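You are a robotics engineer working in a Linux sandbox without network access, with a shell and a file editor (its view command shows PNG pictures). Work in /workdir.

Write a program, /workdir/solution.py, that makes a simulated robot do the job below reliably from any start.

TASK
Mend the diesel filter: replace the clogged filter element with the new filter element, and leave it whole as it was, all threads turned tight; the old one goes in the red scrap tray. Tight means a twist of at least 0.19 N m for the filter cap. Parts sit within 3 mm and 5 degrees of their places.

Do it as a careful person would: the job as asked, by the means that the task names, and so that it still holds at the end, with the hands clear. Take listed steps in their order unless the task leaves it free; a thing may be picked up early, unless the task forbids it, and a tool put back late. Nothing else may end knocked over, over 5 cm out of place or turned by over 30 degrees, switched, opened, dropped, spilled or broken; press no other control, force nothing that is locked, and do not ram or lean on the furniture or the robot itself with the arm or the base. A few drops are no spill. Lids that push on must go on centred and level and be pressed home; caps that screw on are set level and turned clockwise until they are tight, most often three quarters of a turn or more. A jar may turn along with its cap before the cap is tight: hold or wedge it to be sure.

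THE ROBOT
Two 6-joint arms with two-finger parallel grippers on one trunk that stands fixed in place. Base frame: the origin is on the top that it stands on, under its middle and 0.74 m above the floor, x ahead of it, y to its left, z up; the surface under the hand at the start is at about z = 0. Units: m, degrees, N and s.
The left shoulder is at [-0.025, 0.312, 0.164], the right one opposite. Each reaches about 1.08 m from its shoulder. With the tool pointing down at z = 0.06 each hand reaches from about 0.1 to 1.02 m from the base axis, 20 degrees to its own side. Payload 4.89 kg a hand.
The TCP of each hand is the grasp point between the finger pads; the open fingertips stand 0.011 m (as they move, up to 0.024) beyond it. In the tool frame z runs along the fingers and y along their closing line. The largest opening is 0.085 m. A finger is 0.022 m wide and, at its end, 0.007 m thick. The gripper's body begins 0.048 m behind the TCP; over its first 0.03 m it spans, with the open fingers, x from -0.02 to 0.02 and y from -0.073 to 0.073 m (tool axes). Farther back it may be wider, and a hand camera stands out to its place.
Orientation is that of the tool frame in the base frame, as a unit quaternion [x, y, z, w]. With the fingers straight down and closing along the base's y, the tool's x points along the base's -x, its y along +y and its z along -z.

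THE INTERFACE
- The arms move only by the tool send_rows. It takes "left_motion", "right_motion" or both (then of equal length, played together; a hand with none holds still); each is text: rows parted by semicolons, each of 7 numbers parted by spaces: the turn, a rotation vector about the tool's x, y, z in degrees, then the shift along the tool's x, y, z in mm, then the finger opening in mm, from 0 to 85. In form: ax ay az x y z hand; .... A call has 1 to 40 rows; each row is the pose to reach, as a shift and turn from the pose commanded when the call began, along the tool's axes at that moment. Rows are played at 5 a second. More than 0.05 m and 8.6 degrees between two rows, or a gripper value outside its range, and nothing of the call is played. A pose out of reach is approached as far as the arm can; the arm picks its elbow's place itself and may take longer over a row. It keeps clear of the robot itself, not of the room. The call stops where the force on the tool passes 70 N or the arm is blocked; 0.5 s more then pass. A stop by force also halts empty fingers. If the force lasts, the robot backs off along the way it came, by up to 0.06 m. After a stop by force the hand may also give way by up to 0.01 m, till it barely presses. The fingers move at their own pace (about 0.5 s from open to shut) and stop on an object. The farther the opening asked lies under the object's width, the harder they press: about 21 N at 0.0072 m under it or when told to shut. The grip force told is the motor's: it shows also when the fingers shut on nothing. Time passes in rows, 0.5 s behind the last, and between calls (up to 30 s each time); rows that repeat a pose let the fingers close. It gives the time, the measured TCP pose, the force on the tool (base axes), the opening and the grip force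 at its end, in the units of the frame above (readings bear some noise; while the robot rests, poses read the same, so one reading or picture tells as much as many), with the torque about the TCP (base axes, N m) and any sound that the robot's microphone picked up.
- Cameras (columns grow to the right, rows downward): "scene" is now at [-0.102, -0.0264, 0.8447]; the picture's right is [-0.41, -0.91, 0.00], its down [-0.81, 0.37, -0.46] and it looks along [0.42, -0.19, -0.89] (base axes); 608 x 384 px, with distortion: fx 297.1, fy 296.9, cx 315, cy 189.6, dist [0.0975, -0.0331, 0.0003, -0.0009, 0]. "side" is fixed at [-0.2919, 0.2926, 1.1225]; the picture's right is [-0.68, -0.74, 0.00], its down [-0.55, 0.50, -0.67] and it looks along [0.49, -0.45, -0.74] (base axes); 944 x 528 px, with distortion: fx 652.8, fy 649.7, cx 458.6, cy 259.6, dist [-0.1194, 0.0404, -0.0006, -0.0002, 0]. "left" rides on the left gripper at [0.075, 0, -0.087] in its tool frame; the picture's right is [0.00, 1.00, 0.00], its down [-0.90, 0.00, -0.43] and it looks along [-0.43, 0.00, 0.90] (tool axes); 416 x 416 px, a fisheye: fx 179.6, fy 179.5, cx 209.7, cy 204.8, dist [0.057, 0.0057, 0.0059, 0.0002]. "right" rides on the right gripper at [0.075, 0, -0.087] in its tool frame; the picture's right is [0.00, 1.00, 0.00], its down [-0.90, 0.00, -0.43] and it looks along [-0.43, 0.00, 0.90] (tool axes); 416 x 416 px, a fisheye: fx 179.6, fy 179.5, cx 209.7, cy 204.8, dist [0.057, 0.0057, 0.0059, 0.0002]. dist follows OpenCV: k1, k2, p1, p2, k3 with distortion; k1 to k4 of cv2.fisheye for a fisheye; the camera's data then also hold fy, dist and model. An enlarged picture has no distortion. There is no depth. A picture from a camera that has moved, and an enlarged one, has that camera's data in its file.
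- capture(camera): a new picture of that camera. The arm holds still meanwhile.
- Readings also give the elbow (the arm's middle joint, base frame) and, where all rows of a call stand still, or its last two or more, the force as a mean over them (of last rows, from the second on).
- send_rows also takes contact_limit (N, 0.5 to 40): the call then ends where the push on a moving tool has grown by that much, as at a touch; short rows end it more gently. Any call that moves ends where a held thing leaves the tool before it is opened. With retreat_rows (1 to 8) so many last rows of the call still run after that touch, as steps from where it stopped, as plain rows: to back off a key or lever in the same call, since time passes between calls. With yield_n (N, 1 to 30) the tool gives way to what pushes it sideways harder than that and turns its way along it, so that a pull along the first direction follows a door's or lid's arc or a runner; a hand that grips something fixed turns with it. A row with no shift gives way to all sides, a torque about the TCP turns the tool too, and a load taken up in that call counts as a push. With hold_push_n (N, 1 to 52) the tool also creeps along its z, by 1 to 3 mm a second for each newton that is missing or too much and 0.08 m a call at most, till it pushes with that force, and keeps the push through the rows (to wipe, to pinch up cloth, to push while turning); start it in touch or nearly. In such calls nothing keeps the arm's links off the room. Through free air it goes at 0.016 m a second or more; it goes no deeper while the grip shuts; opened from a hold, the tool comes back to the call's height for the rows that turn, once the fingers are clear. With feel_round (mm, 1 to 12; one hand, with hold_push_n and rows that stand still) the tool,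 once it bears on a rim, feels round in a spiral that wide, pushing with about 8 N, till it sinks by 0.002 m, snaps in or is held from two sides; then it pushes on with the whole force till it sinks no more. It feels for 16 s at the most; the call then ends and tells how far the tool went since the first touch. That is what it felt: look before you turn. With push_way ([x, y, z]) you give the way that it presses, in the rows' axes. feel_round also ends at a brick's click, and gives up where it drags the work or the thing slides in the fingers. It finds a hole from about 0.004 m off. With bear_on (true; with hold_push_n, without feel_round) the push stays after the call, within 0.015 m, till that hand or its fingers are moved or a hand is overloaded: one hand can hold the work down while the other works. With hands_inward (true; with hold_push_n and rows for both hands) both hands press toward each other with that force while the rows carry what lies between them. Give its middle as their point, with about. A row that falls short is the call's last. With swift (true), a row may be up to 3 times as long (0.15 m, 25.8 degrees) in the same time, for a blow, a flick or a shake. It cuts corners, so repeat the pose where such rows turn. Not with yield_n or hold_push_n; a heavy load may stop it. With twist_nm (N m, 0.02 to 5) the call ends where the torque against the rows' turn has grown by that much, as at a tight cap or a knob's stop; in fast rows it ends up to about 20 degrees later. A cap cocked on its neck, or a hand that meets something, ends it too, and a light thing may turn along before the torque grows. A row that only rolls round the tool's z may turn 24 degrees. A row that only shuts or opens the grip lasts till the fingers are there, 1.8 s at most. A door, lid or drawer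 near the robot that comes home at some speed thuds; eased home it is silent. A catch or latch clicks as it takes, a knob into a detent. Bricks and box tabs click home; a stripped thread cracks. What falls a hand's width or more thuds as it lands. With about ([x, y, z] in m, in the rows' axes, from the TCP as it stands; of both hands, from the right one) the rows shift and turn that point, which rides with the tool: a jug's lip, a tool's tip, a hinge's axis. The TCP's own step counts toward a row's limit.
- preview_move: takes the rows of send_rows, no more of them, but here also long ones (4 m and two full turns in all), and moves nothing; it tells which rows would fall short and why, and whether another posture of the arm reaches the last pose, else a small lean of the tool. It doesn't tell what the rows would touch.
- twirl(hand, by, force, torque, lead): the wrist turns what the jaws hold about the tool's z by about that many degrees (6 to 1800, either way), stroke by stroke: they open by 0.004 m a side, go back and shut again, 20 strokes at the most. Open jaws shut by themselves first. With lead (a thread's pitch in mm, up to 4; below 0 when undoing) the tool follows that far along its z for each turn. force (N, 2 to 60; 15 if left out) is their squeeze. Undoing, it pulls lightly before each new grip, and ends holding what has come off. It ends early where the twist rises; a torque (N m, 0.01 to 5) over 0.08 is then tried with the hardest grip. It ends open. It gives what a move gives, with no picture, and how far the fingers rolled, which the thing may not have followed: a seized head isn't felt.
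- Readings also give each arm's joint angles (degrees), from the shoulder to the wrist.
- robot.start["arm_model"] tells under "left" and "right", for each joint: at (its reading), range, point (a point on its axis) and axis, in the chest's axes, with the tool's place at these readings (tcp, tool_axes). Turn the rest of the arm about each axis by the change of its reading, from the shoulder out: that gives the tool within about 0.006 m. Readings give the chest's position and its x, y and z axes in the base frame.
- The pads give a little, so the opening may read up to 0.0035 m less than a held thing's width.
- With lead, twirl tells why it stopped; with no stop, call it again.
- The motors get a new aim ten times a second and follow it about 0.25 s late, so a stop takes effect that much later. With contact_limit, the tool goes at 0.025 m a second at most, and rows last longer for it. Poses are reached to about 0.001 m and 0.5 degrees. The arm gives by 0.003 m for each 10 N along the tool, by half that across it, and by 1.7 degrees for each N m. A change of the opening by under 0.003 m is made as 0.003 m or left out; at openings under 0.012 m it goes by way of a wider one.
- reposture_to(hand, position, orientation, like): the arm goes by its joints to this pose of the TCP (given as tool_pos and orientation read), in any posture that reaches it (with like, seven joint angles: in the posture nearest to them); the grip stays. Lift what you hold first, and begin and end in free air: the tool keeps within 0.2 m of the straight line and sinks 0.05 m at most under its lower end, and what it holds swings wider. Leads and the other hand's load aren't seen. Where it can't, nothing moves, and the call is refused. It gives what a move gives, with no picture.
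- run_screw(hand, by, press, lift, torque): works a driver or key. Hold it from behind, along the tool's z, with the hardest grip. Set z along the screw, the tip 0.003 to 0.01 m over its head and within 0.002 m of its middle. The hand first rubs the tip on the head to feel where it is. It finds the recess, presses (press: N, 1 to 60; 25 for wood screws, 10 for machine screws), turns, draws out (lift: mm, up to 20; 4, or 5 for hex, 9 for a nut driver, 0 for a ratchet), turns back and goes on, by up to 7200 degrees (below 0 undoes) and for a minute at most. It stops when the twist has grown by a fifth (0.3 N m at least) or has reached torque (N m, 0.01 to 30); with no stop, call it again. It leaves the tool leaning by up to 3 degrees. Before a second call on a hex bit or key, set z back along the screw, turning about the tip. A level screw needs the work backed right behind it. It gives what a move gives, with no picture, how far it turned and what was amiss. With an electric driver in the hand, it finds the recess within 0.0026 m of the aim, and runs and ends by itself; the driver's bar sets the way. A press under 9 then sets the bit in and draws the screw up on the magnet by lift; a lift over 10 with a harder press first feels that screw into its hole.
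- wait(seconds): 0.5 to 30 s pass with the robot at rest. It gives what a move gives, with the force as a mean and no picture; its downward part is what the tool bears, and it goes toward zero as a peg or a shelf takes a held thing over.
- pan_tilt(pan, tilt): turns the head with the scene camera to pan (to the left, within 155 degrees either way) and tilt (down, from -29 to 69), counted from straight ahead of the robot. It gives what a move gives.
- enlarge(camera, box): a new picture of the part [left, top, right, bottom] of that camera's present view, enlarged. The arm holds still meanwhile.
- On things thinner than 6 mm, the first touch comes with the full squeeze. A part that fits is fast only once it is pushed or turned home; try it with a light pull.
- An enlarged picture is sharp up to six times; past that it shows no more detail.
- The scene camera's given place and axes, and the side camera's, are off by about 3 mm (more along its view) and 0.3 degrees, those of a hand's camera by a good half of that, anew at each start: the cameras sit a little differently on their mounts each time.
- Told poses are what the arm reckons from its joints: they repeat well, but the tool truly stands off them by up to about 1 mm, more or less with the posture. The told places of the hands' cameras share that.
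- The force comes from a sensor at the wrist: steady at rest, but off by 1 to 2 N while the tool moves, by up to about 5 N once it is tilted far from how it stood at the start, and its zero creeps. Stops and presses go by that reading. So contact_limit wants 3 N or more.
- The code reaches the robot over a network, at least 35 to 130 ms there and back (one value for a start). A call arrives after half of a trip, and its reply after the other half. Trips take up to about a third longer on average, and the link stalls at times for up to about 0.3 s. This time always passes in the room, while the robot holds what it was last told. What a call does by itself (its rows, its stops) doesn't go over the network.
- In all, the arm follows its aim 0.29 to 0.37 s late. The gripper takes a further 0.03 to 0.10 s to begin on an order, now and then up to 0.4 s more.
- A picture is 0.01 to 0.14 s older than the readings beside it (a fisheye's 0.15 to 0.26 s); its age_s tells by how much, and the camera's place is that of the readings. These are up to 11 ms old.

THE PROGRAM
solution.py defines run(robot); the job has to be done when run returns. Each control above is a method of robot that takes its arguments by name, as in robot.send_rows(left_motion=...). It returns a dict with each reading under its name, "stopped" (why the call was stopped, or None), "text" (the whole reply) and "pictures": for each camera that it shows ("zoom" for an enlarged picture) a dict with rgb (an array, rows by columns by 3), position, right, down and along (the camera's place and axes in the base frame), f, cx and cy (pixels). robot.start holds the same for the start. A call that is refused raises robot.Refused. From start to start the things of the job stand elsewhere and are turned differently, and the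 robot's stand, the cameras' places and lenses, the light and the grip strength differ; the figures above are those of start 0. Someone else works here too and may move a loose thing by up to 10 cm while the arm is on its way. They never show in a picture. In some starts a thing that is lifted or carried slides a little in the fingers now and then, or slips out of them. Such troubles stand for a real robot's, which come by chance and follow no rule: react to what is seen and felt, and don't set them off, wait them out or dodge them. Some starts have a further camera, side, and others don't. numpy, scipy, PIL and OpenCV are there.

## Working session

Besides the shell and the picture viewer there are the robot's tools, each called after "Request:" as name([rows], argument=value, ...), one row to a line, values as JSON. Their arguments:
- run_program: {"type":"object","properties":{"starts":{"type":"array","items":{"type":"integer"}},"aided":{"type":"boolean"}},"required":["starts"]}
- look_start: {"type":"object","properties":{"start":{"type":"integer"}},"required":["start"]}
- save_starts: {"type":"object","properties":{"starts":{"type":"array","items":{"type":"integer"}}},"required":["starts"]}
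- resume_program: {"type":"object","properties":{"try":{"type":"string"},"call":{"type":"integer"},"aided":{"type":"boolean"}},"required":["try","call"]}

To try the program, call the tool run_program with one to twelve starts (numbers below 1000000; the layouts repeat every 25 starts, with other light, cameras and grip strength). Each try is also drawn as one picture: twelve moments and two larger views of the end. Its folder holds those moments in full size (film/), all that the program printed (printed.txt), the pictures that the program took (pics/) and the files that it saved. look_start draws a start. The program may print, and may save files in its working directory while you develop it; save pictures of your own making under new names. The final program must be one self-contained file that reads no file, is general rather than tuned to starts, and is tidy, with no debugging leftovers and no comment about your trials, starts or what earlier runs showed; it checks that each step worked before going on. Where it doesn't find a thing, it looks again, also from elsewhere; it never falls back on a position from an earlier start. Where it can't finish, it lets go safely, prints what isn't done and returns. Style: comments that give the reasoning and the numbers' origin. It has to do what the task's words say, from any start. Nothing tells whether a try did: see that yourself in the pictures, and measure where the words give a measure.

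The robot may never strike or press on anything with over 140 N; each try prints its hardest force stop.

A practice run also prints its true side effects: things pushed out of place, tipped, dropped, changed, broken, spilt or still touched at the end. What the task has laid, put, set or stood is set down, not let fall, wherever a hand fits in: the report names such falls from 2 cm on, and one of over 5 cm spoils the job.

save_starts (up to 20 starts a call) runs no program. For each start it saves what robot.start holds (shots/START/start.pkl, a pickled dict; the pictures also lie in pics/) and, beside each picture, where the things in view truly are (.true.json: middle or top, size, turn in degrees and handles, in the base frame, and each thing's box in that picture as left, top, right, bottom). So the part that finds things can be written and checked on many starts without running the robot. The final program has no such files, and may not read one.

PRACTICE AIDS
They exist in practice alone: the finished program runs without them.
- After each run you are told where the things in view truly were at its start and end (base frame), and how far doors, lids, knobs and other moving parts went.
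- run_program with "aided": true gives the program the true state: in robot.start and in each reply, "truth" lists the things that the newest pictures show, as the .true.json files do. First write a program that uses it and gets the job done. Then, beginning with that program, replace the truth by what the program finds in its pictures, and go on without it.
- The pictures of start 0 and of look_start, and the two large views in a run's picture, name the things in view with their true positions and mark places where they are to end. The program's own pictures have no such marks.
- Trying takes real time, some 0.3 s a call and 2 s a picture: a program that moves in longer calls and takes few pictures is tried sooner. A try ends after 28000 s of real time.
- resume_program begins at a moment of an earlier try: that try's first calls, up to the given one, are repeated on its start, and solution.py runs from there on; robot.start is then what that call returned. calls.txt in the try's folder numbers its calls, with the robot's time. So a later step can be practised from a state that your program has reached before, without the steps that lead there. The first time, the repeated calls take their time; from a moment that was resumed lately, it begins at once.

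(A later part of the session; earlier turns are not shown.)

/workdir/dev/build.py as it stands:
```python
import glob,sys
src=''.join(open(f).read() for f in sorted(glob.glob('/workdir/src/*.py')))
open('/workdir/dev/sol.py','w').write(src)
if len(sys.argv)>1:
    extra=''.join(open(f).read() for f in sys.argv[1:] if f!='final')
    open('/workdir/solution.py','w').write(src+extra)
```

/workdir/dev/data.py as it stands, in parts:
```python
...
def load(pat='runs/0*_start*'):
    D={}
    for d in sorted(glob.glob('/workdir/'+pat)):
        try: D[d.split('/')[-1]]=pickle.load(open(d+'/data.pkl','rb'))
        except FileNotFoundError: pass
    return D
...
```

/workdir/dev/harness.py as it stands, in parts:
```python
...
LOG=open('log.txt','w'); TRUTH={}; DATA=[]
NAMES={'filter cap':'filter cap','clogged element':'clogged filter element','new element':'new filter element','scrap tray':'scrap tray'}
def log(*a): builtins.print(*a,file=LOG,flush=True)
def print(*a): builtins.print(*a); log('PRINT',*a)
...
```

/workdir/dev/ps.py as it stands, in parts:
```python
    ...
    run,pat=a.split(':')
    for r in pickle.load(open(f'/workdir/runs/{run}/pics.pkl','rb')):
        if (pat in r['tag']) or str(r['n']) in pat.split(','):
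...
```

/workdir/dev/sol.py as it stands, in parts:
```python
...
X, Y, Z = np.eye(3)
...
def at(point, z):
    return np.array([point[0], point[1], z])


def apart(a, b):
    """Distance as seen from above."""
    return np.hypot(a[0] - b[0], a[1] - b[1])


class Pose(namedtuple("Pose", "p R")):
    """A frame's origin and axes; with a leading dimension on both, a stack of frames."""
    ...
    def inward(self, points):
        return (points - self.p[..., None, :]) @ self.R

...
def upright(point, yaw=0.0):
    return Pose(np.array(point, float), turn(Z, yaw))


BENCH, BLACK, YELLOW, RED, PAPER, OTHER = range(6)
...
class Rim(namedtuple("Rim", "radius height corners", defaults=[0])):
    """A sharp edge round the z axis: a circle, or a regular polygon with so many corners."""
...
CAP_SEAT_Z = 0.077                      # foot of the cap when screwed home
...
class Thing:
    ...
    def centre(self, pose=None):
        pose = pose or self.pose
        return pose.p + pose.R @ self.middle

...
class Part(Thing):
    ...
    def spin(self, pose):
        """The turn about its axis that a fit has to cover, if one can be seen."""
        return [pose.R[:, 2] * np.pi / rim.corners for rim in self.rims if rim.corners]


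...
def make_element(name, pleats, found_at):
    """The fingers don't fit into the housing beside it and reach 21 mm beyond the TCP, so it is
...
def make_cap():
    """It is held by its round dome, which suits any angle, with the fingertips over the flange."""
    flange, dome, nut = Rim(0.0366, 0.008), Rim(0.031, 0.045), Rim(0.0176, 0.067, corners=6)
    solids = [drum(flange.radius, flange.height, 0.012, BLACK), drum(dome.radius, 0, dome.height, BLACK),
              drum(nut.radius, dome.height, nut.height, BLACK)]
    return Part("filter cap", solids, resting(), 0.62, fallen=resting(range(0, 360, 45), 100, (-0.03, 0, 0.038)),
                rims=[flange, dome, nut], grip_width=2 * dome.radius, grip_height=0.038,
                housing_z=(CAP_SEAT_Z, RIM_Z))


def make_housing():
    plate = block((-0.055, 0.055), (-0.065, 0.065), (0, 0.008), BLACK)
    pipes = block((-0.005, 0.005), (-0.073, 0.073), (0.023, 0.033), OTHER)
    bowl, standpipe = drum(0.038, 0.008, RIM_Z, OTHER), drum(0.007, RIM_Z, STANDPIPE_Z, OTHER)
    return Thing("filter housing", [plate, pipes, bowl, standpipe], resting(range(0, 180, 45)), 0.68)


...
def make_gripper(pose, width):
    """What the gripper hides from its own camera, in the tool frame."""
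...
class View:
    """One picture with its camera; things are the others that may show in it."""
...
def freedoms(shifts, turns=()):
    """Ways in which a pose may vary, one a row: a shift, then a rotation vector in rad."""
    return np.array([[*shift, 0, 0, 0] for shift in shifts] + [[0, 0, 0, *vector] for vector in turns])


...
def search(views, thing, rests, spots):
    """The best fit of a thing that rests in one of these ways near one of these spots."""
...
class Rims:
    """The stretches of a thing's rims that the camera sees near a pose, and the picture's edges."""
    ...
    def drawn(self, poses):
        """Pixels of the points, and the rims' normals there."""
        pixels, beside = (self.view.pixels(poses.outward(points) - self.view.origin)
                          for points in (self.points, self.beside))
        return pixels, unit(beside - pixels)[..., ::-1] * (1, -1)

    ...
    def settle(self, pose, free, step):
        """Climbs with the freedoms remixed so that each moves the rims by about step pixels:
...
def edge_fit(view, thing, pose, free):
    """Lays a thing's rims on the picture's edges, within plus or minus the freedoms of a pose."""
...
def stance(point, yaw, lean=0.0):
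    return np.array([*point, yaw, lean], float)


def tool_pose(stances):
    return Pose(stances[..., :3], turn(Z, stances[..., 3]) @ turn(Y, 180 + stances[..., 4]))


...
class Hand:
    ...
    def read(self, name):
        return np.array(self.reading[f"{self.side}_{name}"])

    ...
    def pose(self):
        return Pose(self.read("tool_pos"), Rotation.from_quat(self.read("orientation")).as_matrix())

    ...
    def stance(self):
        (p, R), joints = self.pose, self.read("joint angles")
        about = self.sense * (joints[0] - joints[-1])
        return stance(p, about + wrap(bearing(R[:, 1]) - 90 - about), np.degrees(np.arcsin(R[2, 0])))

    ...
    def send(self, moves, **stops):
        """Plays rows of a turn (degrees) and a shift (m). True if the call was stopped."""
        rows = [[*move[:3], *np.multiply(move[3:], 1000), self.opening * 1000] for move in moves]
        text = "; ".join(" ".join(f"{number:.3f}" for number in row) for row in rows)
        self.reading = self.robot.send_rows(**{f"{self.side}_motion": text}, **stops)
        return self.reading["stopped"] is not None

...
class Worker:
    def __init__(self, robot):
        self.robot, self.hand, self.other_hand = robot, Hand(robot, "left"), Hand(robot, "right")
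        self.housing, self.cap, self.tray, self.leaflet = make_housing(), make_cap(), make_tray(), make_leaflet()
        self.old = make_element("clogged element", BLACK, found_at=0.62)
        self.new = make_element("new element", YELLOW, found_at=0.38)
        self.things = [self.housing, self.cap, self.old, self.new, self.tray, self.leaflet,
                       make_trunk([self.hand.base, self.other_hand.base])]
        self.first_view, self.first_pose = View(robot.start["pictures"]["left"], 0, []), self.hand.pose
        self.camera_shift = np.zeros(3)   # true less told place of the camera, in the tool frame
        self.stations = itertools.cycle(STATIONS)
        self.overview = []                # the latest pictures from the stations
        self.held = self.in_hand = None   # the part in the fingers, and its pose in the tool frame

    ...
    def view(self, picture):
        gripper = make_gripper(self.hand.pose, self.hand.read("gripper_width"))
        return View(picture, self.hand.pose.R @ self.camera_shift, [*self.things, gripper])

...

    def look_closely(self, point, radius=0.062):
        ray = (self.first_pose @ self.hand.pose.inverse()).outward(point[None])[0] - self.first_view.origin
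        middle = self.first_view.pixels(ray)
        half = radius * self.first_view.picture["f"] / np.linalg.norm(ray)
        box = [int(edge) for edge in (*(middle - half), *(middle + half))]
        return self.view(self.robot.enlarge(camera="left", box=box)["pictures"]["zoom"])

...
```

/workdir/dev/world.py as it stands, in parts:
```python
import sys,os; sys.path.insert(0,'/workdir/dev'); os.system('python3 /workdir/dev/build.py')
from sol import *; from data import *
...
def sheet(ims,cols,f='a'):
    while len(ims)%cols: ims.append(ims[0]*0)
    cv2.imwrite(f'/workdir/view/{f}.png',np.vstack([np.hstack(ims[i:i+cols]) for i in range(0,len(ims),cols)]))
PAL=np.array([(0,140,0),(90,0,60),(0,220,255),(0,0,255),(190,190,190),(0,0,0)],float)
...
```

```bash
cd /workdir && grep -E "tighten" runs/014_start1/log.txt | cut -c1-170 | tail -42; echo;  grep -E "tighten" runs/014_start13/log.txt | cut -c1-170 | tail -52
```

```text
125 screw_on_cap/tighten/regrip_cap/travel/go t 215.4 [0.309, -0.079, 0.1728] yaw 80 lean 0.0 j7 129.8 F [0.0, 0.1, 0.9] M 0.0 w 0.0848  
126 screw_on_cap/tighten/regrip_cap/screw t 216.4 [0.309, -0.0789, 0.1728] yaw 100 lean -0.0 j7 149.8 F [-0.3, 0.3, 1.0] M 0.02 w 0.0848  
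127 screw_on_cap/tighten/regrip_cap/feel/go t 219.9 [0.3092, -0.0802, 0.1233] yaw 100 lean -0.0 j7 149.8 F [0.0, 0.5, 0.6] M 0.0 w 0.0848  
128 screw_on_cap/tighten/regrip_cap/grip/grip t 221.6 [0.31, -0.08, 0.124] yaw 101 lean 0.2 j7 150.3 F [2.7, 0.4, 1.7] M 0.01 w 0.0616  
129 screw_on_cap/tighten/screw t 226.2 [0.3101, -0.08, 0.1219] yaw 161 lean 0.1 j7 -149.7 F [2.5, -0.3, 5.1] M 0.04 w 0.0616  
130 screw_on_cap/tighten/regrip_cap/release/grip t 228.5 [0.3101, -0.08, 0.1219] yaw 161 lean 0.1 j7 -149.7 F [-0.5, 0.3, 0.7] M 0.0 w 0.0851  
131 screw_on_cap/tighten/regrip_cap/screw t 232.2 [0.3093, -0.0796, 0.1199] yaw 101 lean -0.1 j7 150.3 F [-0.5, 0.5, 1.2] M 0.0 w 0.0851  
132 screw_on_cap/tighten/regrip_cap/feel/go t 233.2 [0.3096, -0.0797, 0.1212] yaw 100 lean -0.2 j7 149.7 F [-0.2, 0.2, 0.6] M 0.0 w 0.0851  
133 screw_on_cap/tighten/regrip_cap/grip/grip t 234.7 [0.3099, -0.0798, 0.1215] yaw 100 lean -0.1 j7 149.7 F [2.3, 0.1, 1.9] M 0.01 w 0.0612  
134 screw_on_cap/tighten/screw t 239.4 [0.3099, -0.0799, 0.1195] yaw 160 lean -0.2 j7 -150.3 F [0.1, 0.7, 0.6] M 0.01 w 0.0612  
135 screw_on_cap/tighten/regrip_cap/release/grip t 240.8 [0.3099, -0.0799, 0.1195] yaw 160 lean -0.1 j7 -150.3 F [-0.4, 0.9, 0.7] M 0.0 w 0.0851  
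136 screw_on_cap/tighten/regrip_cap/screw t 244.7 [0.3099, -0.0798, 0.1191] yaw 101 lean -0.2 j7 150.3 F [-0.3, 0.1, 0.6] M 0.0 w 0.0851  
137 screw_on_cap/tighten/regrip_cap/feel/go t 245.8 [0.3087, -0.0795, 0.119] yaw 100 lean -0.0 j7 149.8 F [-0.2, 0.4, 0.5] M -0.01 w 0.0851  
138 screw_on_cap/tighten/regrip_cap/grip/grip t 247.2 [0.3098, -0.0796, 0.1201] yaw 100 lean 0.5 j7 149.7 F [3.0, 1.0, 2.2] M -0.02 w 0.0619  
139 screw_on_cap/tighten/screw t 253.5 [0.3098, -0.0799, 0.1179] yaw 160 lean 0.1 j7 -150.2 F [2.6, -1.4, 2.7] M 0.04 w 0.0619  
140 screw_on_cap/tighten/regrip_cap/release/grip t 255.4 [0.3098, -0.08, 0.1179] yaw 160 lean 0.1 j7 -150.2 F [-0.5, 0.4, 1.0] M 0.0 w 0.0851  
141 screw_on_cap/tighten/regrip_cap/screw t 259.2 [0.3094, -0.08, 0.1166] yaw 100 lean 0.3 j7 150.1 F [0.0, 0.1, 0.7] M -0.02 w 0.0851  
142 screw_on_cap/tighten/regrip_cap/feel/go t 260.3 [0.3093, -0.0799, 0.1175] yaw 100 lean 0.1 j7 149.7 F [-0.1, 0.3, 0.3] M -0.01 w 0.0851  
143 screw_on_cap/tighten/regrip_cap/grip/grip t 261.8 [0.3103, -0.08, 0.1182] yaw 100 lean 0.1 j7 149.8 F [2.1, 0.2, 1.8] M -0.01 w 0.0616  
144 screw_on_cap/tighten/screw t 265.3 [0.31, -0.08, 0.117] yaw -66 lean 0.1 j7 -16.7 F [0.2, 0.3, 0.9] M -0.23 w 0.0616 stopped in row 13 (left hand): the torque grew by
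145 screw_on_cap/tighten/screw t 266.3 [0.31, -0.08, 0.117] yaw -66 lean 0.1 j7 -16.7 F [0.2, 0.1, 0.6] M 0.23 w 0.0616  
146 screw_on_cap/tighten/screw t 267.4 [0.31, -0.08, 0.117] yaw -68 lean 0.1 j7 -17.8 F [-0.4, 0.1, 0.8] M 0.24 w 0.0616  
147 screw_on_cap/tighten/screw t 268.4 [0.31, -0.08, 0.117] yaw -69 lean 0.1 j7 -18.9 F [-0.6, 0.1, 1.0] M 0.25 w 0.0616  
148 screw_on_cap/tighten/screw t 269.5 [0.31, -0.08, 0.117] yaw -70 lean 0.1 j7 -20.0 F [-0.4, 0.2, 0.9] M 0.26 w 0.0616  
149 screw_on_cap/tighten/screw t 270.6 [0.31, -0.08, 0.117] yaw -71 lean 0.1 j7 -20.9 F [-0.8, 0.0, 0.7] M 0.28 w 0.0616  
150 screw_on_cap/tighten/screw t 271.6 [0.31, -0.08, 0.117] yaw -72 lean 0.1 j7 -21.9 F [-0.5, 0.5, 0.6] M 0.29 w 0.0616  
151 screw_on_cap/tighten/screw t 272.7 [0.31, -0.08, 0.1169] yaw -72 lean 0.1 j7 -22.8 F [-0.1, 0.2, 0.8] M 0.31 w 0.0616  
152 screw_on_cap/tighten/screw t 273.8 [0.31, -0.08, 0.1169] yaw -73 lean 0.1 j7 -23.9 F [-0.5, 0.1, 0.4] M 0.32 w 0.0616  
153 screw_on_cap/tighten/screw t 274.8 [0.31, -0.08, 0.1169] yaw -75 lean 0.1 j7 -24.9 F [0.0, 0.3, 0.5] M 0.35 w 0.0616  
154 screw_on_cap/tighten/screw t 275.9 [0.31, -0.08, 0.1169] yaw -75 lean 0.1 j7 -25.9 F [-0.3, -0.1, 0.3] M 0.35 w 0.0616  
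155 screw_on_cap/tighten/screw t 276.9 [0.31, -0.08, 0.1169] yaw -77 lean 0.1 j7 -26.9 F [-0.2, 0.5, 0.8] M 0.34 w 0.0616  
156 screw_on_cap/tighten/screw t 278.0 [0.31, -0.08, 0.1169] yaw -77 lean 0.1 j7 -27.8 F [-0.1, 0.3, 0.5] M 0.35 w 0.0616  
157 screw_on_cap/tighten/screw t 279.1 [0.31, -0.08, 0.1169] yaw -79 lean 0.1 j7 -28.8 F [-0.6, 0.2, 0.9] M 0.34 w 0.0616  
158 screw_on_cap/tighten/screw t 280.1 [0.31, -0.08, 0.1169] yaw -79 lean 0.1 j7 -29.7 F [-0.3, -0.2, 0.7] M 0.35 w 0.0616  
159 screw_on_cap/tighten/screw t 281.2 [0.31, -0.08, 0.1169] yaw -80 lean 0.1 j7 -30.8 F [-0.1, 0.2, 0.6] M 0.34 w 0.0616  
160 screw_on_cap/tighten/screw t 282.3 [0.31, -0.08, 0.1169] yaw -81 lean 0.1 j7 -31.5 F [-0.4, 0.1, 0.8] M 0.41 w 0.0616  
161 screw_on_cap/tighten/screw t 283.3 [0.31, -0.08, 0.1169] yaw -81 lean 0.1 j7 -31.5 F [-0.9, -0.4, 1.0] M 1.19 w 0.0616  
PRINT The cap is home, tightened with 1.20 N m.

150 screw_on_cap/tighten/regrip_cap/travel/go t 269.2 [0.3105, -0.0809, 0.1726] yaw -140 lean -0.2 j7 -90.2 F [0.2, -0.2, 0.6] M 0.02 w 0.0852  
151 screw_on_cap/tighten/regrip_cap/screw t 272.5 [0.3109, -0.0812, 0.1725] yaw 101 lean 0.0 j7 150.1 F [0.3, 0.5, 0.4] M 0.01 w 0.0852  
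152 screw_on_cap/tighten/regrip_cap/feel/go t 276.1 [0.3098, -0.0809, 0.1228] yaw 100 lean 0.0 j7 150.0 F [0.2, -0.5, 0.5] M 0.01 w 0.0852  
153 screw_on_cap/tighten/regrip_cap/grip/grip t 277.8 [0.3104, -0.0809, 0.1236] yaw 100 lean 0.1 j7 150.0 F [3.1, -0.2, 2.1] M 0.02 w 0.062  
154 screw_on_cap/tighten/screw t 282.6 [0.3108, -0.0809, 0.1216] yaw 160 lean 0.1 j7 -150.0 F [5.3, 0.6, 3.1] M 0.06 w 0.062  
155 screw_on_cap/tighten/regrip_cap/release/grip t 284.6 [0.3108, -0.0808, 0.1216] yaw 160 lean 0.1 j7 -150.0 F [0.1, -0.2, 0.7] M 0.02 w 0.0852  
156 screw_on_cap/tighten/regrip_cap/screw t 288.3 [0.3094, -0.081, 0.1201] yaw 101 lean 0.3 j7 150.1 F [0.5, -0.5, 0.4] M 0.0 w 0.0852  
157 screw_on_cap/tighten/regrip_cap/feel/go t 289.4 [0.3106, -0.0806, 0.1209] yaw 100 lean 0.3 j7 149.8 F [0.2, 0.3, -0.2] M 0.01 w 0.0852  
158 screw_on_cap/tighten/regrip_cap/grip/grip t 291.0 [0.3106, -0.0809, 0.1213] yaw 100 lean -0.0 j7 149.8 F [0.0, -1.4, 1.3] M 0.0 w 0.0616  
159 screw_on_cap/tighten/screw t 296.6 [0.3108, -0.0806, 0.1192] yaw 160 lean 0.1 j7 -150.6 F [0.2, 0.6, 3.1] M 0.04 w 0.0616  
160 screw_on_cap/tighten/regrip_cap/release/grip t 298.1 [0.3107, -0.0805, 0.1187] yaw 160 lean -0.3 j7 -150.4 F [0.1, -0.3, 0.5] M 0.0 w 0.0852  
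161 screw_on_cap/tighten/regrip_cap/screw t 302.0 [0.3104, -0.0803, 0.1184] yaw 101 lean 0.1 j7 150.2 F [0.1, -0.5, -0.1] M 0.0 w 0.0852  
162 screw_on_cap/tighten/regrip_cap/feel/go t 303.2 [0.3099, -0.0809, 0.1192] yaw 101 lean 0.1 j7 150.1 F [-0.4, -0.1, 0.7] M 0.0 w 0.0852  
163 screw_on_cap/tighten/regrip_cap/grip/grip t 304.7 [0.3104, -0.0809, 0.1197] yaw 101 lean -0.2 j7 150.3 F [2.9, 0.2, 2.7] M 0.0 w 0.0612  
164 screw_on_cap/tighten/screw t 309.5 [0.3108, -0.0808, 0.1176] yaw 160 lean 0.1 j7 -150.0 F [4.8, 1.1, 2.5] M 0.03 w 0.0612  
165 screw_on_cap/tighten/regrip_cap/release/grip t 311.4 [0.3108, -0.0808, 0.1176] yaw 160 lean 0.1 j7 -150.1 F [-0.2, -0.2, 0.1] M 0.01 w 0.0852  
166 screw_on_cap/tighten/regrip_cap/screw t 315.4 [0.3103, -0.0812, 0.1166] yaw 101 lean -0.1 j7 150.3 F [0.1, 0.1, 0.2] M 0.02 w 0.0852  
167 screw_on_cap/tighten/regrip_cap/feel/go t 316.5 [0.3097, -0.0799, 0.1166] yaw 100 lean -0.1 j7 150.1 F [-0.1, -0.5, -0.3] M 0.01 w 0.0852  
168 screw_on_cap/tighten/regrip_cap/grip/grip t 318.1 [0.3104, -0.08, 0.1173] yaw 100 lean 0.0 j7 149.9 F [0.9, 2.6, 1.3] M -0.02 w 0.062  
169 screw_on_cap/tighten/screw t 321.3 [0.3109, -0.0811, 0.116] yaw -67 lean -0.2 j7 -17.6 F [1.1, -0.3, 0.9] M -0.25 w 0.062 stopped in row 13 (left hand): the torque gr
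170 screw_on_cap/tighten/screw t 322.4 [0.3109, -0.0811, 0.116] yaw -67 lean -0.2 j7 -17.4 F [0.6, -0.1, 0.1] M 0.25 w 0.062  
171 screw_on_cap/tighten/screw t 323.6 [0.3109, -0.0811, 0.116] yaw -68 lean -0.1 j7 -18.5 F [0.0, -0.2, 0.1] M 0.26 w 0.062  
172 screw_on_cap/tighten/screw t 324.7 [0.3109, -0.0811, 0.116] yaw -69 lean -0.1 j7 -19.6 F [0.0, -0.7, 0.2] M 0.28 w 0.062  
173 screw_on_cap/tighten/screw t 325.8 [0.3109, -0.0811, 0.116] yaw -70 lean -0.2 j7 -20.5 F [0.1, -0.7, 0.2] M 0.3 w 0.062  
174 screw_on_cap/tighten/screw t 327.0 [0.3109, -0.0811, 0.116] yaw -71 lean -0.1 j7 -21.4 F [-0.1, -0.6, -0.1] M 0.31 w 0.062  
175 screw_on_cap/tighten/screw t 328.1 [0.3109, -0.0811, 0.116] yaw -72 lean -0.1 j7 -22.5 F [0.2, -0.4, 0.2] M 0.33 w 0.062  
176 screw_on_cap/tighten/screw t 329.2 [0.3109, -0.0811, 0.116] yaw -73 lean -0.1 j7 -23.5 F [-0.3, 0.2, 0.1] M 0.33 w 0.062  
177 screw_on_cap/tighten/screw t 330.4 [0.3109, -0.0811, 0.116] yaw -74 lean -0.1 j7 -24.3 F [0.0, 0.0, 0.1] M 0.36 w 0.062  
178 screw_on_cap/tighten/screw t 331.5 [0.3109, -0.0811, 0.116] yaw -75 lean -0.1 j7 -25.3 F [-0.1, -0.3, -0.1] M 0.34 w 0.062  
179 screw_on_cap/tighten/screw t 332.7 [0.3108, -0.0811, 0.116] yaw -76 lean -0.1 j7 -26.3 F [-0.2, -0.2, 0.3] M 0.35 w 0.062  
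180 screw_on_cap/tighten/screw t 333.8 [0.3108, -0.0811, 0.116] yaw -77 lean -0.1 j7 -27.3 F [0.2, -0.2, 0.7] M 0.33 w 0.062  
181 screw_on_cap/tighten/screw t 334.9 [0.3108, -0.0812, 0.116] yaw -78 lean -0.2 j7 -28.3 F [-0.1, -0.6, 0.5] M 0.34 w 0.062  
182 screw_on_cap/tighten/screw t 336.1 [0.3108, -0.0812, 0.116] yaw -79 lean -0.1 j7 -29.3 F [0.1, -0.7, 0.7] M 0.35 w 0.062  
183 screw_on_cap/tighten/screw t 337.3 [0.3108, -0.0812, 0.116] yaw -80 lean -0.1 j7 -30.3 F [-0.2, -0.1, 0.4] M 0.34 w 0.062  
184 screw_on_cap/tighten/screw t 338.5 [0.3108, -0.0812, 0.1159] yaw -80 lean -0.1 j7 -30.6 F [-0.2, -0.6, 0.6] M 0.69 w 0.062  
PRINT The cap is home, tightened with 0.70 N m.
```

```bash
cd /workdir && grep -E "fit_new_element/fit/put" runs/014_start14/log.txt | cut -c1-200; echo; for d in runs/014_* runs/013_*; do echo -n "$d: "; grep "tighten/screw" $d/log.txt | sed -E 's/.* M ([-0-9.]+) w.*/\1/' | tr '\n' ' '; echo; done
cat > dev/rep.py <<'EOF'
import sys,os,glob,pickle,re,time; sys.path.insert(0,'/workdir/dev'); os.system('python3 /workdir/dev/build.py')
from sol import *
import sol
np.set_printoptions(precision=4,suppress=True,linewidth=170)
NAMES={'filter cap':'filter cap','clogged element':'clogged filter element','new element':'new filter element'}
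def tool(r): return Pose(np.array(r['pos']),Rotation.from_quat(r['quat']).as_matrix())
def zooms(pat):
    out=[]
    for d in sorted(glob.glob('/workdir/runs/'+pat)):
        try: recs=pickle.load(open(d+'/pics.pkl','rb'))
        except FileNotFoundError: continue
        Z_=[r for r in recs if 'look_closely' in r['tag']]
        L=[]; 
        for l in open(d+'/log.txt'):
            if 'EDGE' in l: L.append(l)
        if 'name' not in Z_[0]:
            for r,l in zip(Z_,L): r['name']=re.search(r'\| (\w+ \w+)',l).group(1)
        for r in Z_:
            r['run']=d.split('/')[-1]
            r['t']=next((t for t in r['truth'] or [] if t['name']==NAMES[r['name']]),None)
        out.append(Z_)
    return out
def parts(): return {'filter cap':make_cap(),'clogged element':make_element('clogged element',BLACK,.6),'new element':make_element('new element',YELLOW,.4)}
def mkview(r,shift): return View(r['pic'],tool(r).R@shift,[make_gripper(tool(r),r['width'])])
def camshift(Z_):
    cap=make_cap(); seen=[]
    for r in Z_[:2]:
        g=upright(at(r['t']['centre'],CAP_SEAT_Z))
        f=edge_fit(mkview(r,np.zeros(3)),cap,g,freedoms(0.012*np.eye(3),cap.spin(g))); seen.append((f.pose.p,tool(r).R))
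    foot=at(np.mean([p for p,_ in seen],0),CAP_SEAT_Z)
    return np.mean([(foot-p)@R for p,R in seen],0),foot
def sheet(ims,cols,f='a'):
    while len(ims)%cols: ims.append(ims[0]*0)
    cv2.imwrite(f'/workdir/view/{f}.png',np.vstack([np.hstack(ims[i:i+cols]) for i in range(0,len(ims),cols)]))
def drawrims(view,thing,pose,size=780,blur=2):
    im=(255*(view.picture['rgb'][...,::-1]/255.)**0.6).astype(np.uint8); sc=size/im.shape[0]; sx=size/im.shape[1]; im=cv2.resize(im,(size,size),interpolation=cv2.INTER_CUBIC)
    for q in Rims(view,thing,pose,blur).drawn(pose)[0]: cv2.circle(im,(int((q[0]+.5)*sx),int((q[1]+.5)*sc)),1,(0,0,255),-1)
    return im
EOF
cat > dev/r1.py <<'EOF'
from rep import *
A=zooms('01[34]_*')
for Z_ in A:
    s,foot=camshift(Z_)
    for r in Z_: r['shift']=s; r['foot']=foot
pickle.dump(A,open('/workdir/dev/z14.pkl','wb'))
P=parts(); ims=[]
for run,tag,k in (('014_start14','fit_new_element/fit/put/check',0),('014_start30','set_aside/put/check',1),('014_start14','fit_new_element/locate',-1),('014_start14','scrap_old_element/locate',0)):
    r=[r for Z_ in A for r in Z_ if r['run']==run and tag in r['tag']][k]
    th=P[r['name']]; g=upright(np.array(r['t']['centre'])-th.middle)
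    v=mkview(r,r['shift']); ims.append(drawrims(v,th,g,blur=4))
sheet(ims,2)
EOF
cd dev && python3 r1.py
```

```text
76 fit_new_element/fit/put/travel/go t 159.4 [0.3093, -0.1816, 0.2133] yaw 85 lean 0.1 j7 140.4 F [0.5, -0.7, 0.0] M -0.02 w 0.0501  
      EDGE fit_new_element/fit/put/check_hold/measure | new element 0.83 [ 0.3096 -0.1796  0.1726] tilt 0.7 err [-0.4  1.4 -2.4] true tilt 1 0.6s
78 fit_new_element/fit/put/travel/go t 161.6 [0.3103, -0.1809, 0.1998] yaw 85 lean 0.4 j7 140.1 F [0.2, -0.2, 0.5] M 0.01 w 0.0501  
79 fit_new_element/fit/put/feel/go t 164.8 [0.3098, -0.1808, 0.1523] yaw 84 lean 0.7 j7 139.7 F [0.9, 0.5, 0.3] M 0.0 w 0.0501  
80 fit_new_element/fit/put/feel/go t 166.8 [0.3096, -0.1809, 0.1313] yaw 84 lean 0.7 j7 139.7 F [0.3, 0.5, -0.7] M -0.02 w 0.0501 stopped in row 7 (left hand): the force on the tool changed by as much
81 fit_new_element/fit/put/lift/rise/go t 169.0 [0.3094, -0.1811, 0.215] yaw 84 lean 0.7 j7 139.7 F [0.6, -0.3, -0.5] M -0.03 w 0.0501  
97 fit_new_element/fit/put/travel/go t 198.2 [0.3089, -0.1812, 0.2145] yaw 84 lean -0.2 j7 140.1 F [0.3, 0.0, -0.3] M -0.02 w 0.0501  
      EDGE fit_new_element/fit/put/check_hold/measure | new element 0.81 [ 0.3089 -0.1794  0.1737] tilt 0.5 err [-0.1  1.6 -2.3] true tilt 0 0.7s
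99 fit_new_element/fit/put/travel/go t 200.3 [0.3103, -0.1815, 0.1995] yaw 84 lean 0.3 j7 139.9 F [0.5, -0.7, 0.1] M 0.0 w 0.0501  
100 fit_new_element/fit/put/feel/go t 203.4 [0.3102, -0.1811, 0.1521] yaw 84 lean 0.3 j7 139.9 F [-0.1, -0.5, 0.3] M -0.01 w 0.0501  
101 fit_new_element/fit/put/feel/go t 206.7 [0.31, -0.1809, 0.1112] yaw 84 lean 0.3 j7 140.0 F [0.1, 0.1, 1.2] M 0.01 w 0.0501 stopped in row 12 (left hand): the force on the tool changed by as much a
102 fit_new_element/fit/put/release/grip t 208.5 [0.31, -0.1809, 0.1112] yaw 84 lean 0.4 j7 140.0 F [0.3, -0.2, 0.5] M 0.01 w 0.0852  
103 fit_new_element/fit/put/rise/go t 210.3 [0.31, -0.181, 0.1651] yaw 84 lean 0.3 j7 139.9 F [0.8, 0.0, 0.6] M -0.02 w 0.0852  

runs/014_start1: 0.04 0.01 0.04 -0.23 0.23 0.24 0.25 0.26 0.28 0.29 0.31 0.32 0.35 0.35 0.34 0.35 0.34 0.35 0.34 0.41 1.19 
runs/014_start12: 0.04 0.04 0.01 -0.23 0.25 0.25 0.27 0.27 0.28 0.3 0.32 0.31 0.34 0.33 0.36 0.35 0.35 0.32 0.35 0.6 
runs/014_start13: 0.06 0.04 0.03 -0.25 0.25 0.26 0.28 0.3 0.31 0.33 0.33 0.36 0.34 0.35 0.33 0.34 0.35 0.34 0.69 
runs/014_start14: 0.04 0.03 0.04 -0.24 0.24 0.25 0.26 0.28 0.29 0.3 0.31 0.33 0.34 0.34 0.34 0.34 0.35 0.34 0.58 
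runs/014_start19: 0.04 0.04 0.04 -0.24 0.23 0.24 0.26 0.27 0.3 0.32 0.32 0.35 0.33 0.34 0.34 0.32 0.35 0.34 0.34 0.34 0.88 
runs/014_start27: 0.05 0.04 0.05 -0.21 0.21 0.23 0.25 0.27 0.28 0.3 0.31 0.32 0.34 0.34 0.36 0.35 0.36 0.35 0.35 0.35 0.63 
runs/014_start28: 0.05 0.0 0.03 -0.2 0.22 0.24 0.25 0.26 0.28 0.29 0.29 0.29 0.31 0.34 0.34 0.34 0.34 0.36 0.36 0.33 0.35 0.48 
runs/014_start30: 
runs/014_start32: 
runs/014_start34: 0.07 0.08 0.09 -0.22 0.28 0.29 0.31 0.33 0.34 0.33 0.26 0.37 0.38 0.39 0.37 0.41 0.39 0.39 0.38 0.69 
runs/014_start5: 0.05 0.07 0.05 -0.21 0.15 0.24 0.09 0.15 0.13 0.2 0.27 0.31 0.3 0.33 0.34 0.37 0.32 0.24 0.22 0.34 0.17 0.58 
runs/014_start9: 0.05 0.04 0.05 -0.2 0.21 0.23 0.24 0.25 0.26 0.27 0.29 0.3 0.31 0.34 0.33 0.34 0.34 0.34 0.35 0.34 0.35 0.59 
runs/013_start0: 0.06 0.06 0.03 -0.22 0.24 0.25 0.26 0.27 0.28 0.31 0.31 0.33 0.34 0.35 0.34 0.34 0.36 0.35 0.36 0.34 0.76 
```

View /workdir/view/a.png

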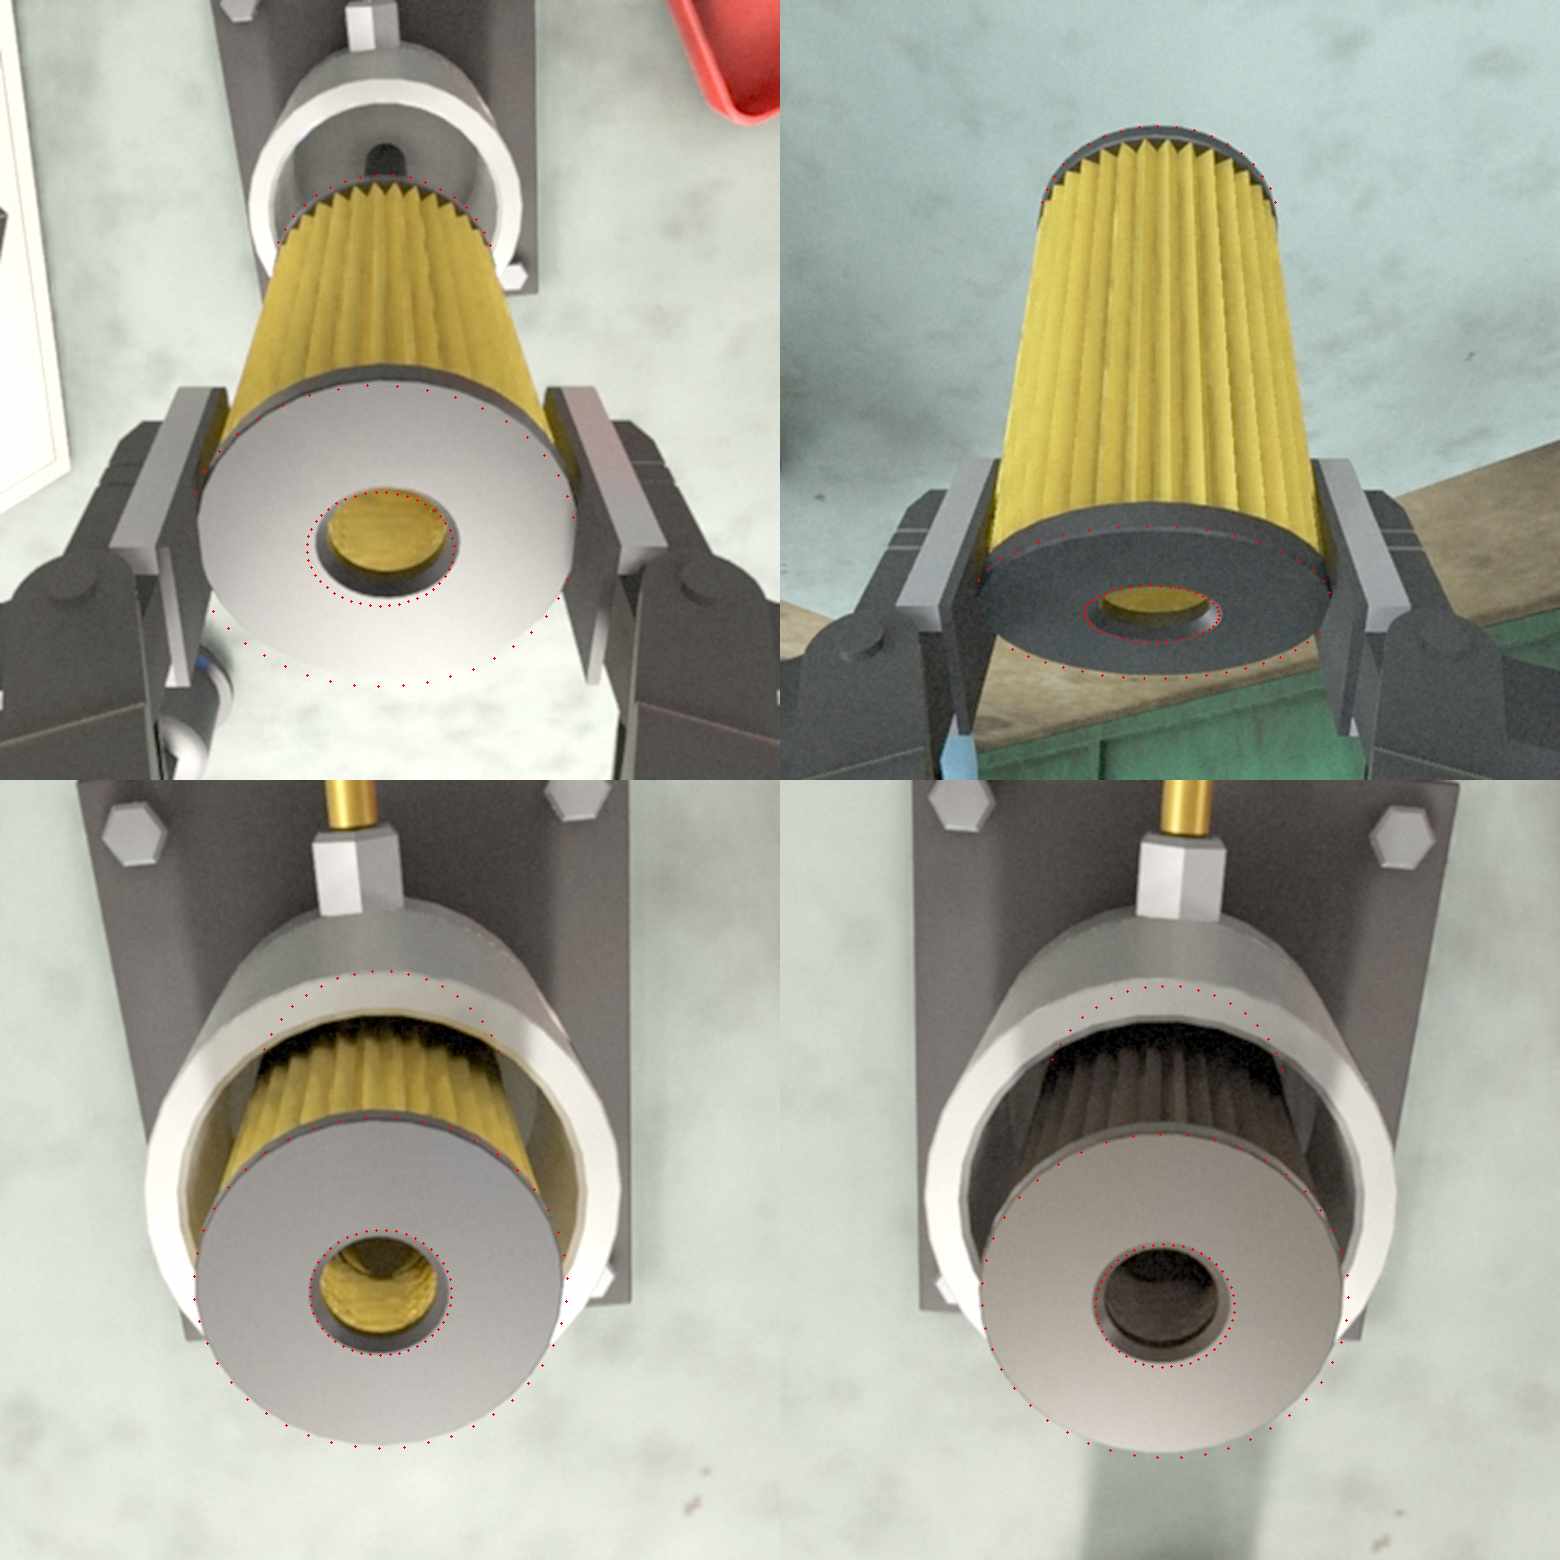

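```bash
cd /workdir/dev && cat > r2.py <<'EOF'
from rep import *
from scipy.optimize import minimize
A=pickle.load(open('z14.pkl','rb'))
R=[r for Z_ in A for r in Z_ if 'element' in r['name'] and r['t'] and r['t']['tilt']<3]
def kind(r):
    if 'check_hold' in r['tag']: return 'lean' if abs(tool(r).R[2,0])>.2 else 'hand'
    return 'housing' if apart(r['t']['centre'],r['foot'])<.01 else 'bench'
def ev(rims):
    E={}
    for r in R[::1]:
        th=parts()[r['name']]; th.rims=rims; c=np.array(r['t']['centre']); k=kind(r)
        if k in('bench','housing'): c[2]-=.0005
        g=upright(c-th.middle); v=mkview(r,r['shift']); x,y,z=tool(r).R.T
        if k=='housing':
            h=make_housing(); h.pose=upright(at(r['foot'],0)); v.things.append(h)
        free={'bench':freedoms([.008*X,.008*Y]),'housing':freedoms(np.diag([.004,.004,.008]))}.get(k,freedoms([.01*x,.002*y,.012*z],[.3*y]))
        f=Rims(v,th,g,3.5).settle(g,free,2.0); f=Rims(v,th,g,1.4).settle(f.pose,free,.8)
        E.setdefault((k,r['name'][:3]),[]).append([*((th.centre(f.pose)-c)@tool(r).R*1000),np.degrees(f.pose.R[:,2]@x-Z@x),f.score])
    for k,e in sorted(E.items()): print('  ',k,len(e),'mean',np.mean(e,0).round(2),'sd',np.std(e,0).round(2),'min',np.min(e,0)[-1].round(2))
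h=.085
for rims in ([Rim(.025,0),Rim(.025,h),Rim(.0095,h)],[Rim(.025,0),Rim(.0246,h),Rim(.009,h)],[Rim(.025,0),Rim(.0246,h),Rim(.009,h),Rim(.025,h-.003)],[Rim(.0248,0),Rim(.0248,h-.0005),Rim(.009,h-.0005),Rim(.0248,h-.003)]):
    print(rims); ev(rims)
EOF
time python3 r2.py
```

```text
[Rim(radius=0.025, height=0, corners=0), Rim(radius=0.025, height=0.085, corners=0), Rim(radius=0.0095, height=0.085, corners=0)]
   ('bench', 'clo') 14 mean [-0.18  0.04 -0.    0.    0.85] sd [0.53 0.51 0.   0.   0.02] min 0.82
   ('bench', 'new') 16 mean [-0.04  0.1  -0.01  0.    0.84] sd [0.45 0.56 0.1  0.   0.03] min 0.79
   ('hand', 'clo') 26 mean [-1.2  -0.01  1.4  -0.1   0.88] sd [0.69 0.56 0.49 0.56 0.03] min 0.8
   ('hand', 'new') 27 mean [-1.02  0.15  1.33  0.04  0.85] sd [0.64 0.56 0.53 0.41 0.02] min 0.81
   ('housing', 'clo') 13 mean [-1.06 -0.11  1.93  0.    0.86] sd [0.55 0.61 0.31 0.   0.02] min 0.8
   ('housing', 'new') 12 mean [-1.23  0.06  2.03  0.    0.86] sd [0.48 0.4  0.35 0.   0.02] min 0.83
   ('lean', 'new') 6 mean [-1.51  0.42  1.58 -0.15  0.8 ] sd [0.83 0.51 0.57 0.49 0.02] min 0.77
[Rim(radius=0.025, height=0, corners=0), Rim(radius=0.0246, height=0.085, corners=0), Rim(radius=0.009, height=0.085, corners=0)]
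   ('bench', 'clo') 14 mean [-0.14 -0.05 -0.    0.    0.86] sd [0.51 0.53 0.   0.   0.02] min 0.82
   ('bench', 'new') 16 mean [-0.13  0.09  0.    0.    0.84] sd [0.41 0.52 0.07 0.   0.02] min 0.79
   ('hand', 'clo') 26 mean [-0.55  0.    0.29  0.44  0.87] sd [0.67 0.61 0.52 0.56 0.03] min 0.8
   ('hand', 'new') 27 mean [-0.3   0.15  0.13  0.58  0.84] sd [0.66 0.54 0.54 0.41 0.02] min 0.8
   ('housing', 'clo') 13 mean [ 0.23 -0.12 -0.5   0.    0.85] sd [0.54 0.62 0.29 0.   0.02] min 0.8
   ('housing', 'new') 12 mean [ 0.29  0.03 -0.76  0.    0.86] sd [0.54 0.4  0.58 0.   0.02] min 0.83
   ('lean', 'new') 6 mean [ 0.15  0.42 -1.06  1.9   0.74] sd [1.45 0.59 2.14 1.51 0.03] min 0.7
[Rim(radius=0.025, height=0, corners=0), Rim(radius=0.0246, height=0.085, corners=0), Rim(radius=0.009, height=0.085, corners=0), Rim(radius=0.025, height=0.082, corners=0)]
   ('bench', 'clo') 14 mean [ 0.05 -0.03 -0.    0.    0.85] sd [0.53 0.54 0.   0.   0.02] min 0.82
   ('bench', 'new') 16 mean [-0.07  0.09  0.    0.    0.85] sd [0.4  0.52 0.07 0.   0.02] min 0.8
   ('hand', 'clo') 26 mean [-0.37  0.02  0.09  0.52  0.87] sd [0.67 0.58 0.53 0.59 0.03] min 0.8
   ('hand', 'new') 27 mean [-0.32  0.15  0.13  0.63  0.85] sd [0.65 0.55 0.55 0.43 0.02] min 0.81
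   ('housing', 'clo') 13 mean [ 0.53 -0.11 -0.87  0.    0.85] sd [0.54 0.62 0.27 0.   0.02] min 0.81
   ('housing', 'new') 12 mean [ 0.28  0.01 -0.75  0.    0.86] sd [0.49 0.4  0.41 0.   0.02] min 0.84
   ('lean', 'new') 6 mean [-0.63  0.38  0.42  0.43  0.78] sd [0.6  0.61 0.44 0.56 0.01] min 0.77
[Rim(radius=0.0248, height=0, corners=0), Rim(radius=0.0248, height=0.0845, corners=0), Rim(radius=0.009, height=0.0845, corners=0), Rim(radius=0.0248, height=0.082, corners=0)]
   ('bench', 'clo') 14 mean [-0.52  0.02 -0.    0.    0.85] sd [0.51 0.53 0.   0.   0.02] min 0.81
   ('bench', 'new') 16 mean [-0.23  0.07  0.01  0.    0.84] sd [0.45 0.53 0.08 0.   0.03] min 0.77
   ('hand', 'clo') 26 mean [-41.05  -0.16 104.25 -22.52   0.84] sd [20.64  1.53 57.6  13.39  0.03] min 0.77
   ('hand', 'new') 27 mean [-4.45  0.22  9.59 -1.01  0.85] sd [10.37  0.76 24.44  4.43  0.06] min 0.73
   ('housing', 'clo') 13 mean [ 0.06 -0.11 -0.56  0.    0.82] sd [0.83 0.6  1.14 0.   0.02] min 0.77
   ('housing', 'new') 12 mean [-0.06  0.02 -0.5   0.    0.85] sd [0.53 0.39 0.61 0.   0.02] min 0.83
   ('lean', 'new') 6 mean [ -7.04  -0.19  27.53 -10.91   0.74] sd [ 5.83  0.27 22.85  9.47  0.06] min 0.68
real	0m44.821s
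user	0m37.650s
sys	0m6.957s
```

```bash
cd /workdir/dev && python3 - <<'EOF'
s=open('r2.py').read()
s=s.replace("np.degrees(f.pose.R[:,2]@x-Z@x),f.score]","np.degrees(f.pose.R[:,2]@x-Z@x),(f.pose.p-g.p)@x*1000,(f.pose.p-tool(r).p)@y*1000,f.score]")
i=s.index('for rims in')
s=s[:i]+'''for rims in ([Rim(.025,0),Rim(.0247,h),Rim(.0091,h),Rim(.025,h-.003)],[Rim(.025,0.0005),Rim(.0247,h),Rim(.0091,h),Rim(.025,h-.003)],[Rim(.025,0.001),Rim(.0247,h),Rim(.009,h),Rim(.025,h-.003)]):
    print(rims); ev(rims)
'''
open('r2.py','w').write(s)
EOF
python3 r2.py
```

```text
[Rim(radius=0.025, height=0, corners=0), Rim(radius=0.0247, height=0.085, corners=0), Rim(radius=0.0091, height=0.085, corners=0), Rim(radius=0.025, height=0.082, corners=0)]
   ('bench', 'clo') 14 mean [ 0.04 -0.02 -0.    0.    0.04 -0.26  0.85] sd [0.52 0.55 0.   0.   0.52 0.46 0.02] min 0.82
   ('bench', 'new') 16 mean [-0.04  0.08 -0.01  0.   -0.04  0.37  0.86] sd [0.45 0.54 0.09 0.   0.45 2.13 0.02] min 0.8
   ('hand', 'clo') 26 mean [-0.51  0.03  0.33  0.46 -0.85 -0.05  0.87] sd [0.65 0.58 0.51 0.57 0.97 0.39 0.03] min 0.8
   ('hand', 'new') 27 mean [-0.45  0.15  0.38  0.52 -0.83 -0.02  0.85] sd [0.66 0.55 0.56 0.4  0.82 0.46 0.02] min 0.81
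   ('housing', 'clo') 13 mean [ 0.32 -0.08 -0.47  0.    0.32 -0.82  0.85] sd [0.49 0.62 0.43 0.   0.49 0.83 0.02] min 0.8
   ('housing', 'new') 12 mean [-0.01  0.02 -0.15  0.   -0.01  0.1   0.86] sd [0.45 0.39 0.38 0.   0.45 0.65 0.02] min 0.84
   ('lean', 'new') 6 mean [-0.72  0.41  0.56  0.38 -1.01  0.    0.79] sd [0.54 0.62 0.4  0.57 0.91 0.53 0.01] min 0.78
[Rim(radius=0.025, height=0.0005, corners=0), Rim(radius=0.0247, height=0.085, corners=0), Rim(radius=0.0091, height=0.085, corners=0), Rim(radius=0.025, height=0.082, corners=0)]
   ('bench', 'clo') 14 mean [ 0.06 -0.01 -0.    0.    0.06 -0.25  0.85] sd [0.52 0.54 0.   0.   0.52 0.46 0.02] min 0.82
   ('bench', 'new') 16 mean [-0.04  0.08 -0.01  0.   -0.04  0.38  0.86] sd [0.45 0.54 0.09 0.   0.45 2.13 0.02] min 0.8
   ('hand', 'clo') 26 mean [-0.41  0.03  0.28  0.38 -0.69 -0.05  0.87] sd [0.68 0.58 0.53 0.6  1.03 0.39 0.03] min 0.8
   ('hand', 'new') 27 mean [-0.32  0.15  0.3   0.43 -0.64 -0.02  0.85] sd [0.66 0.55 0.58 0.42 0.81 0.46 0.02] min 0.81
   ('housing', 'clo') 13 mean [ 0.32 -0.08 -0.47  0.    0.32 -0.82  0.85] sd [0.49 0.62 0.43 0.   0.49 0.83 0.02] min 0.8
   ('housing', 'new') 12 mean [-0.01  0.02 -0.15  0.   -0.01  0.1   0.86] sd [0.45 0.39 0.38 0.   0.45 0.65 0.02] min 0.84
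   ('lean', 'new') 6 mean [-0.56  0.43  0.45  0.29 -0.77  0.03  0.79] sd [0.57 0.62 0.41 0.57 0.94 0.54 0.01] min 0.78
[Rim(radius=0.025, height=0.001, corners=0), Rim(radius=0.0247, height=0.085, corners=0), Rim(radius=0.009, height=0.085, corners=0), Rim(radius=0.025, height=0.082, corners=0)]
   ('bench', 'clo') 14 mean [ 0.05 -0.04 -0.    0.    0.05 -0.28  0.85] sd [0.53 0.55 0.   0.   0.53 0.46 0.02] min 0.82
   ('bench', 'new') 16 mean [-0.03  0.09 -0.01  0.   -0.03  0.38  0.85] sd [0.45 0.55 0.09 0.   0.45 2.11 0.03] min 0.79
   ('hand', 'clo') 26 mean [-0.26  0.02  0.15  0.34 -0.51 -0.06  0.86] sd [0.64 0.59 0.51 0.55 0.96 0.39 0.03] min 0.8
   ('hand', 'new') 27 mean [-0.21  0.17  0.18  0.4  -0.5  -0.01  0.85] sd [0.63 0.54 0.57 0.41 0.77 0.45 0.02] min 0.81
   ('housing', 'clo') 13 mean [ 0.41 -0.08 -0.63  0.    0.41 -0.82  0.85] sd [0.49 0.64 0.42 0.   0.49 0.85 0.02] min 0.8
   ('housing', 'new') 12 mean [ 0.01  0.02 -0.22  0.    0.01  0.1   0.86] sd [0.45 0.4  0.4  0.   0.45 0.65 0.02] min 0.83
   ('lean', 'new') 6 mean [-0.29  0.41  0.21  0.17 -0.42  0.    0.78] sd [0.58 0.61 0.42 0.55 0.94 0.53 0.01] min 0.77
```

```bash
cd /workdir && sed -n 76,82p runs/014_start14/calls.txt | cut -c1-200; cat > dev/x1.py <<'EOF'

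def _run(robot):
    robot.start.setdefault("arm_model", {"left": {"point": [[-0.025,0.312,0]], "axis": [[0,0,-1]]}})
    h=Hand.__new__(Hand); h.robot=robot; h.side='left'; h.reading=robot.start; h.opening=0.035
    def goto(p,shift=0.004,**k):
        here=h.pose; n=max(int(np.ceil(np.linalg.norm(p-here.p)/shift)),1)
        pts=np.linspace(here.p,p,n+1)[1:]; pts=np.vstack([pts,pts[-1:]])
        rv=Rotation.from_matrix(here.R.T@R0).as_rotvec(degrees=True)
        return h.send(np.hstack([np.tile(rv,(len(pts),1)),here.inward(pts)]),**k)
    R0=tool_pose(stance([0,0,0],85)).R
    c=np.array([0.31,-0.1802,0])
    for d in ([0,0],[1,0],[2,0],[3,0],[-1,0],[-2,0],[-3,0],[0,1],[0,2],[0,3],[0,-1],[0,-2],[0,-3]):
        p=c+np.array([*d,0])/1000
        goto(at(c,0.2),0.015); goto(at(p,0.2),0.015)
        goto(at(p,0.106),contact_limit=5)
        z=h.pose.p[2]; o=robot.capture(camera='left'); t=TRUTH['new filter element']
        print(d,'stop z %.4f'%z,h.pose.p,t['centre'],t['tilt'])
        if z>0.12:
            h.send(np.zeros((2,6)),hold_push_n=6,feel_round=3)
            z=h.pose.p[2]; txt=h.reading['text']; o=robot.capture(camera='left'); t=TRUTH['new filter element']
            print('   feel_round ->',h.pose.p,h.reading['clock'],t['centre'],t['tilt'],h.reading['stopped'],txt[:300].replace('\n',' | '))
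        goto(at(h.pose.p,0.2),0.015)
EOF
python3 dev/build.py dev/harness.py dev/x1.py
```

```text
76 159.4 s send_rows
77 159.6 s enlarge
78 161.6 s send_rows
79 164.8 s send_rows
80 166.8 s send_rows
81 169.0 s send_rows
82 171.5 s send_rows
```

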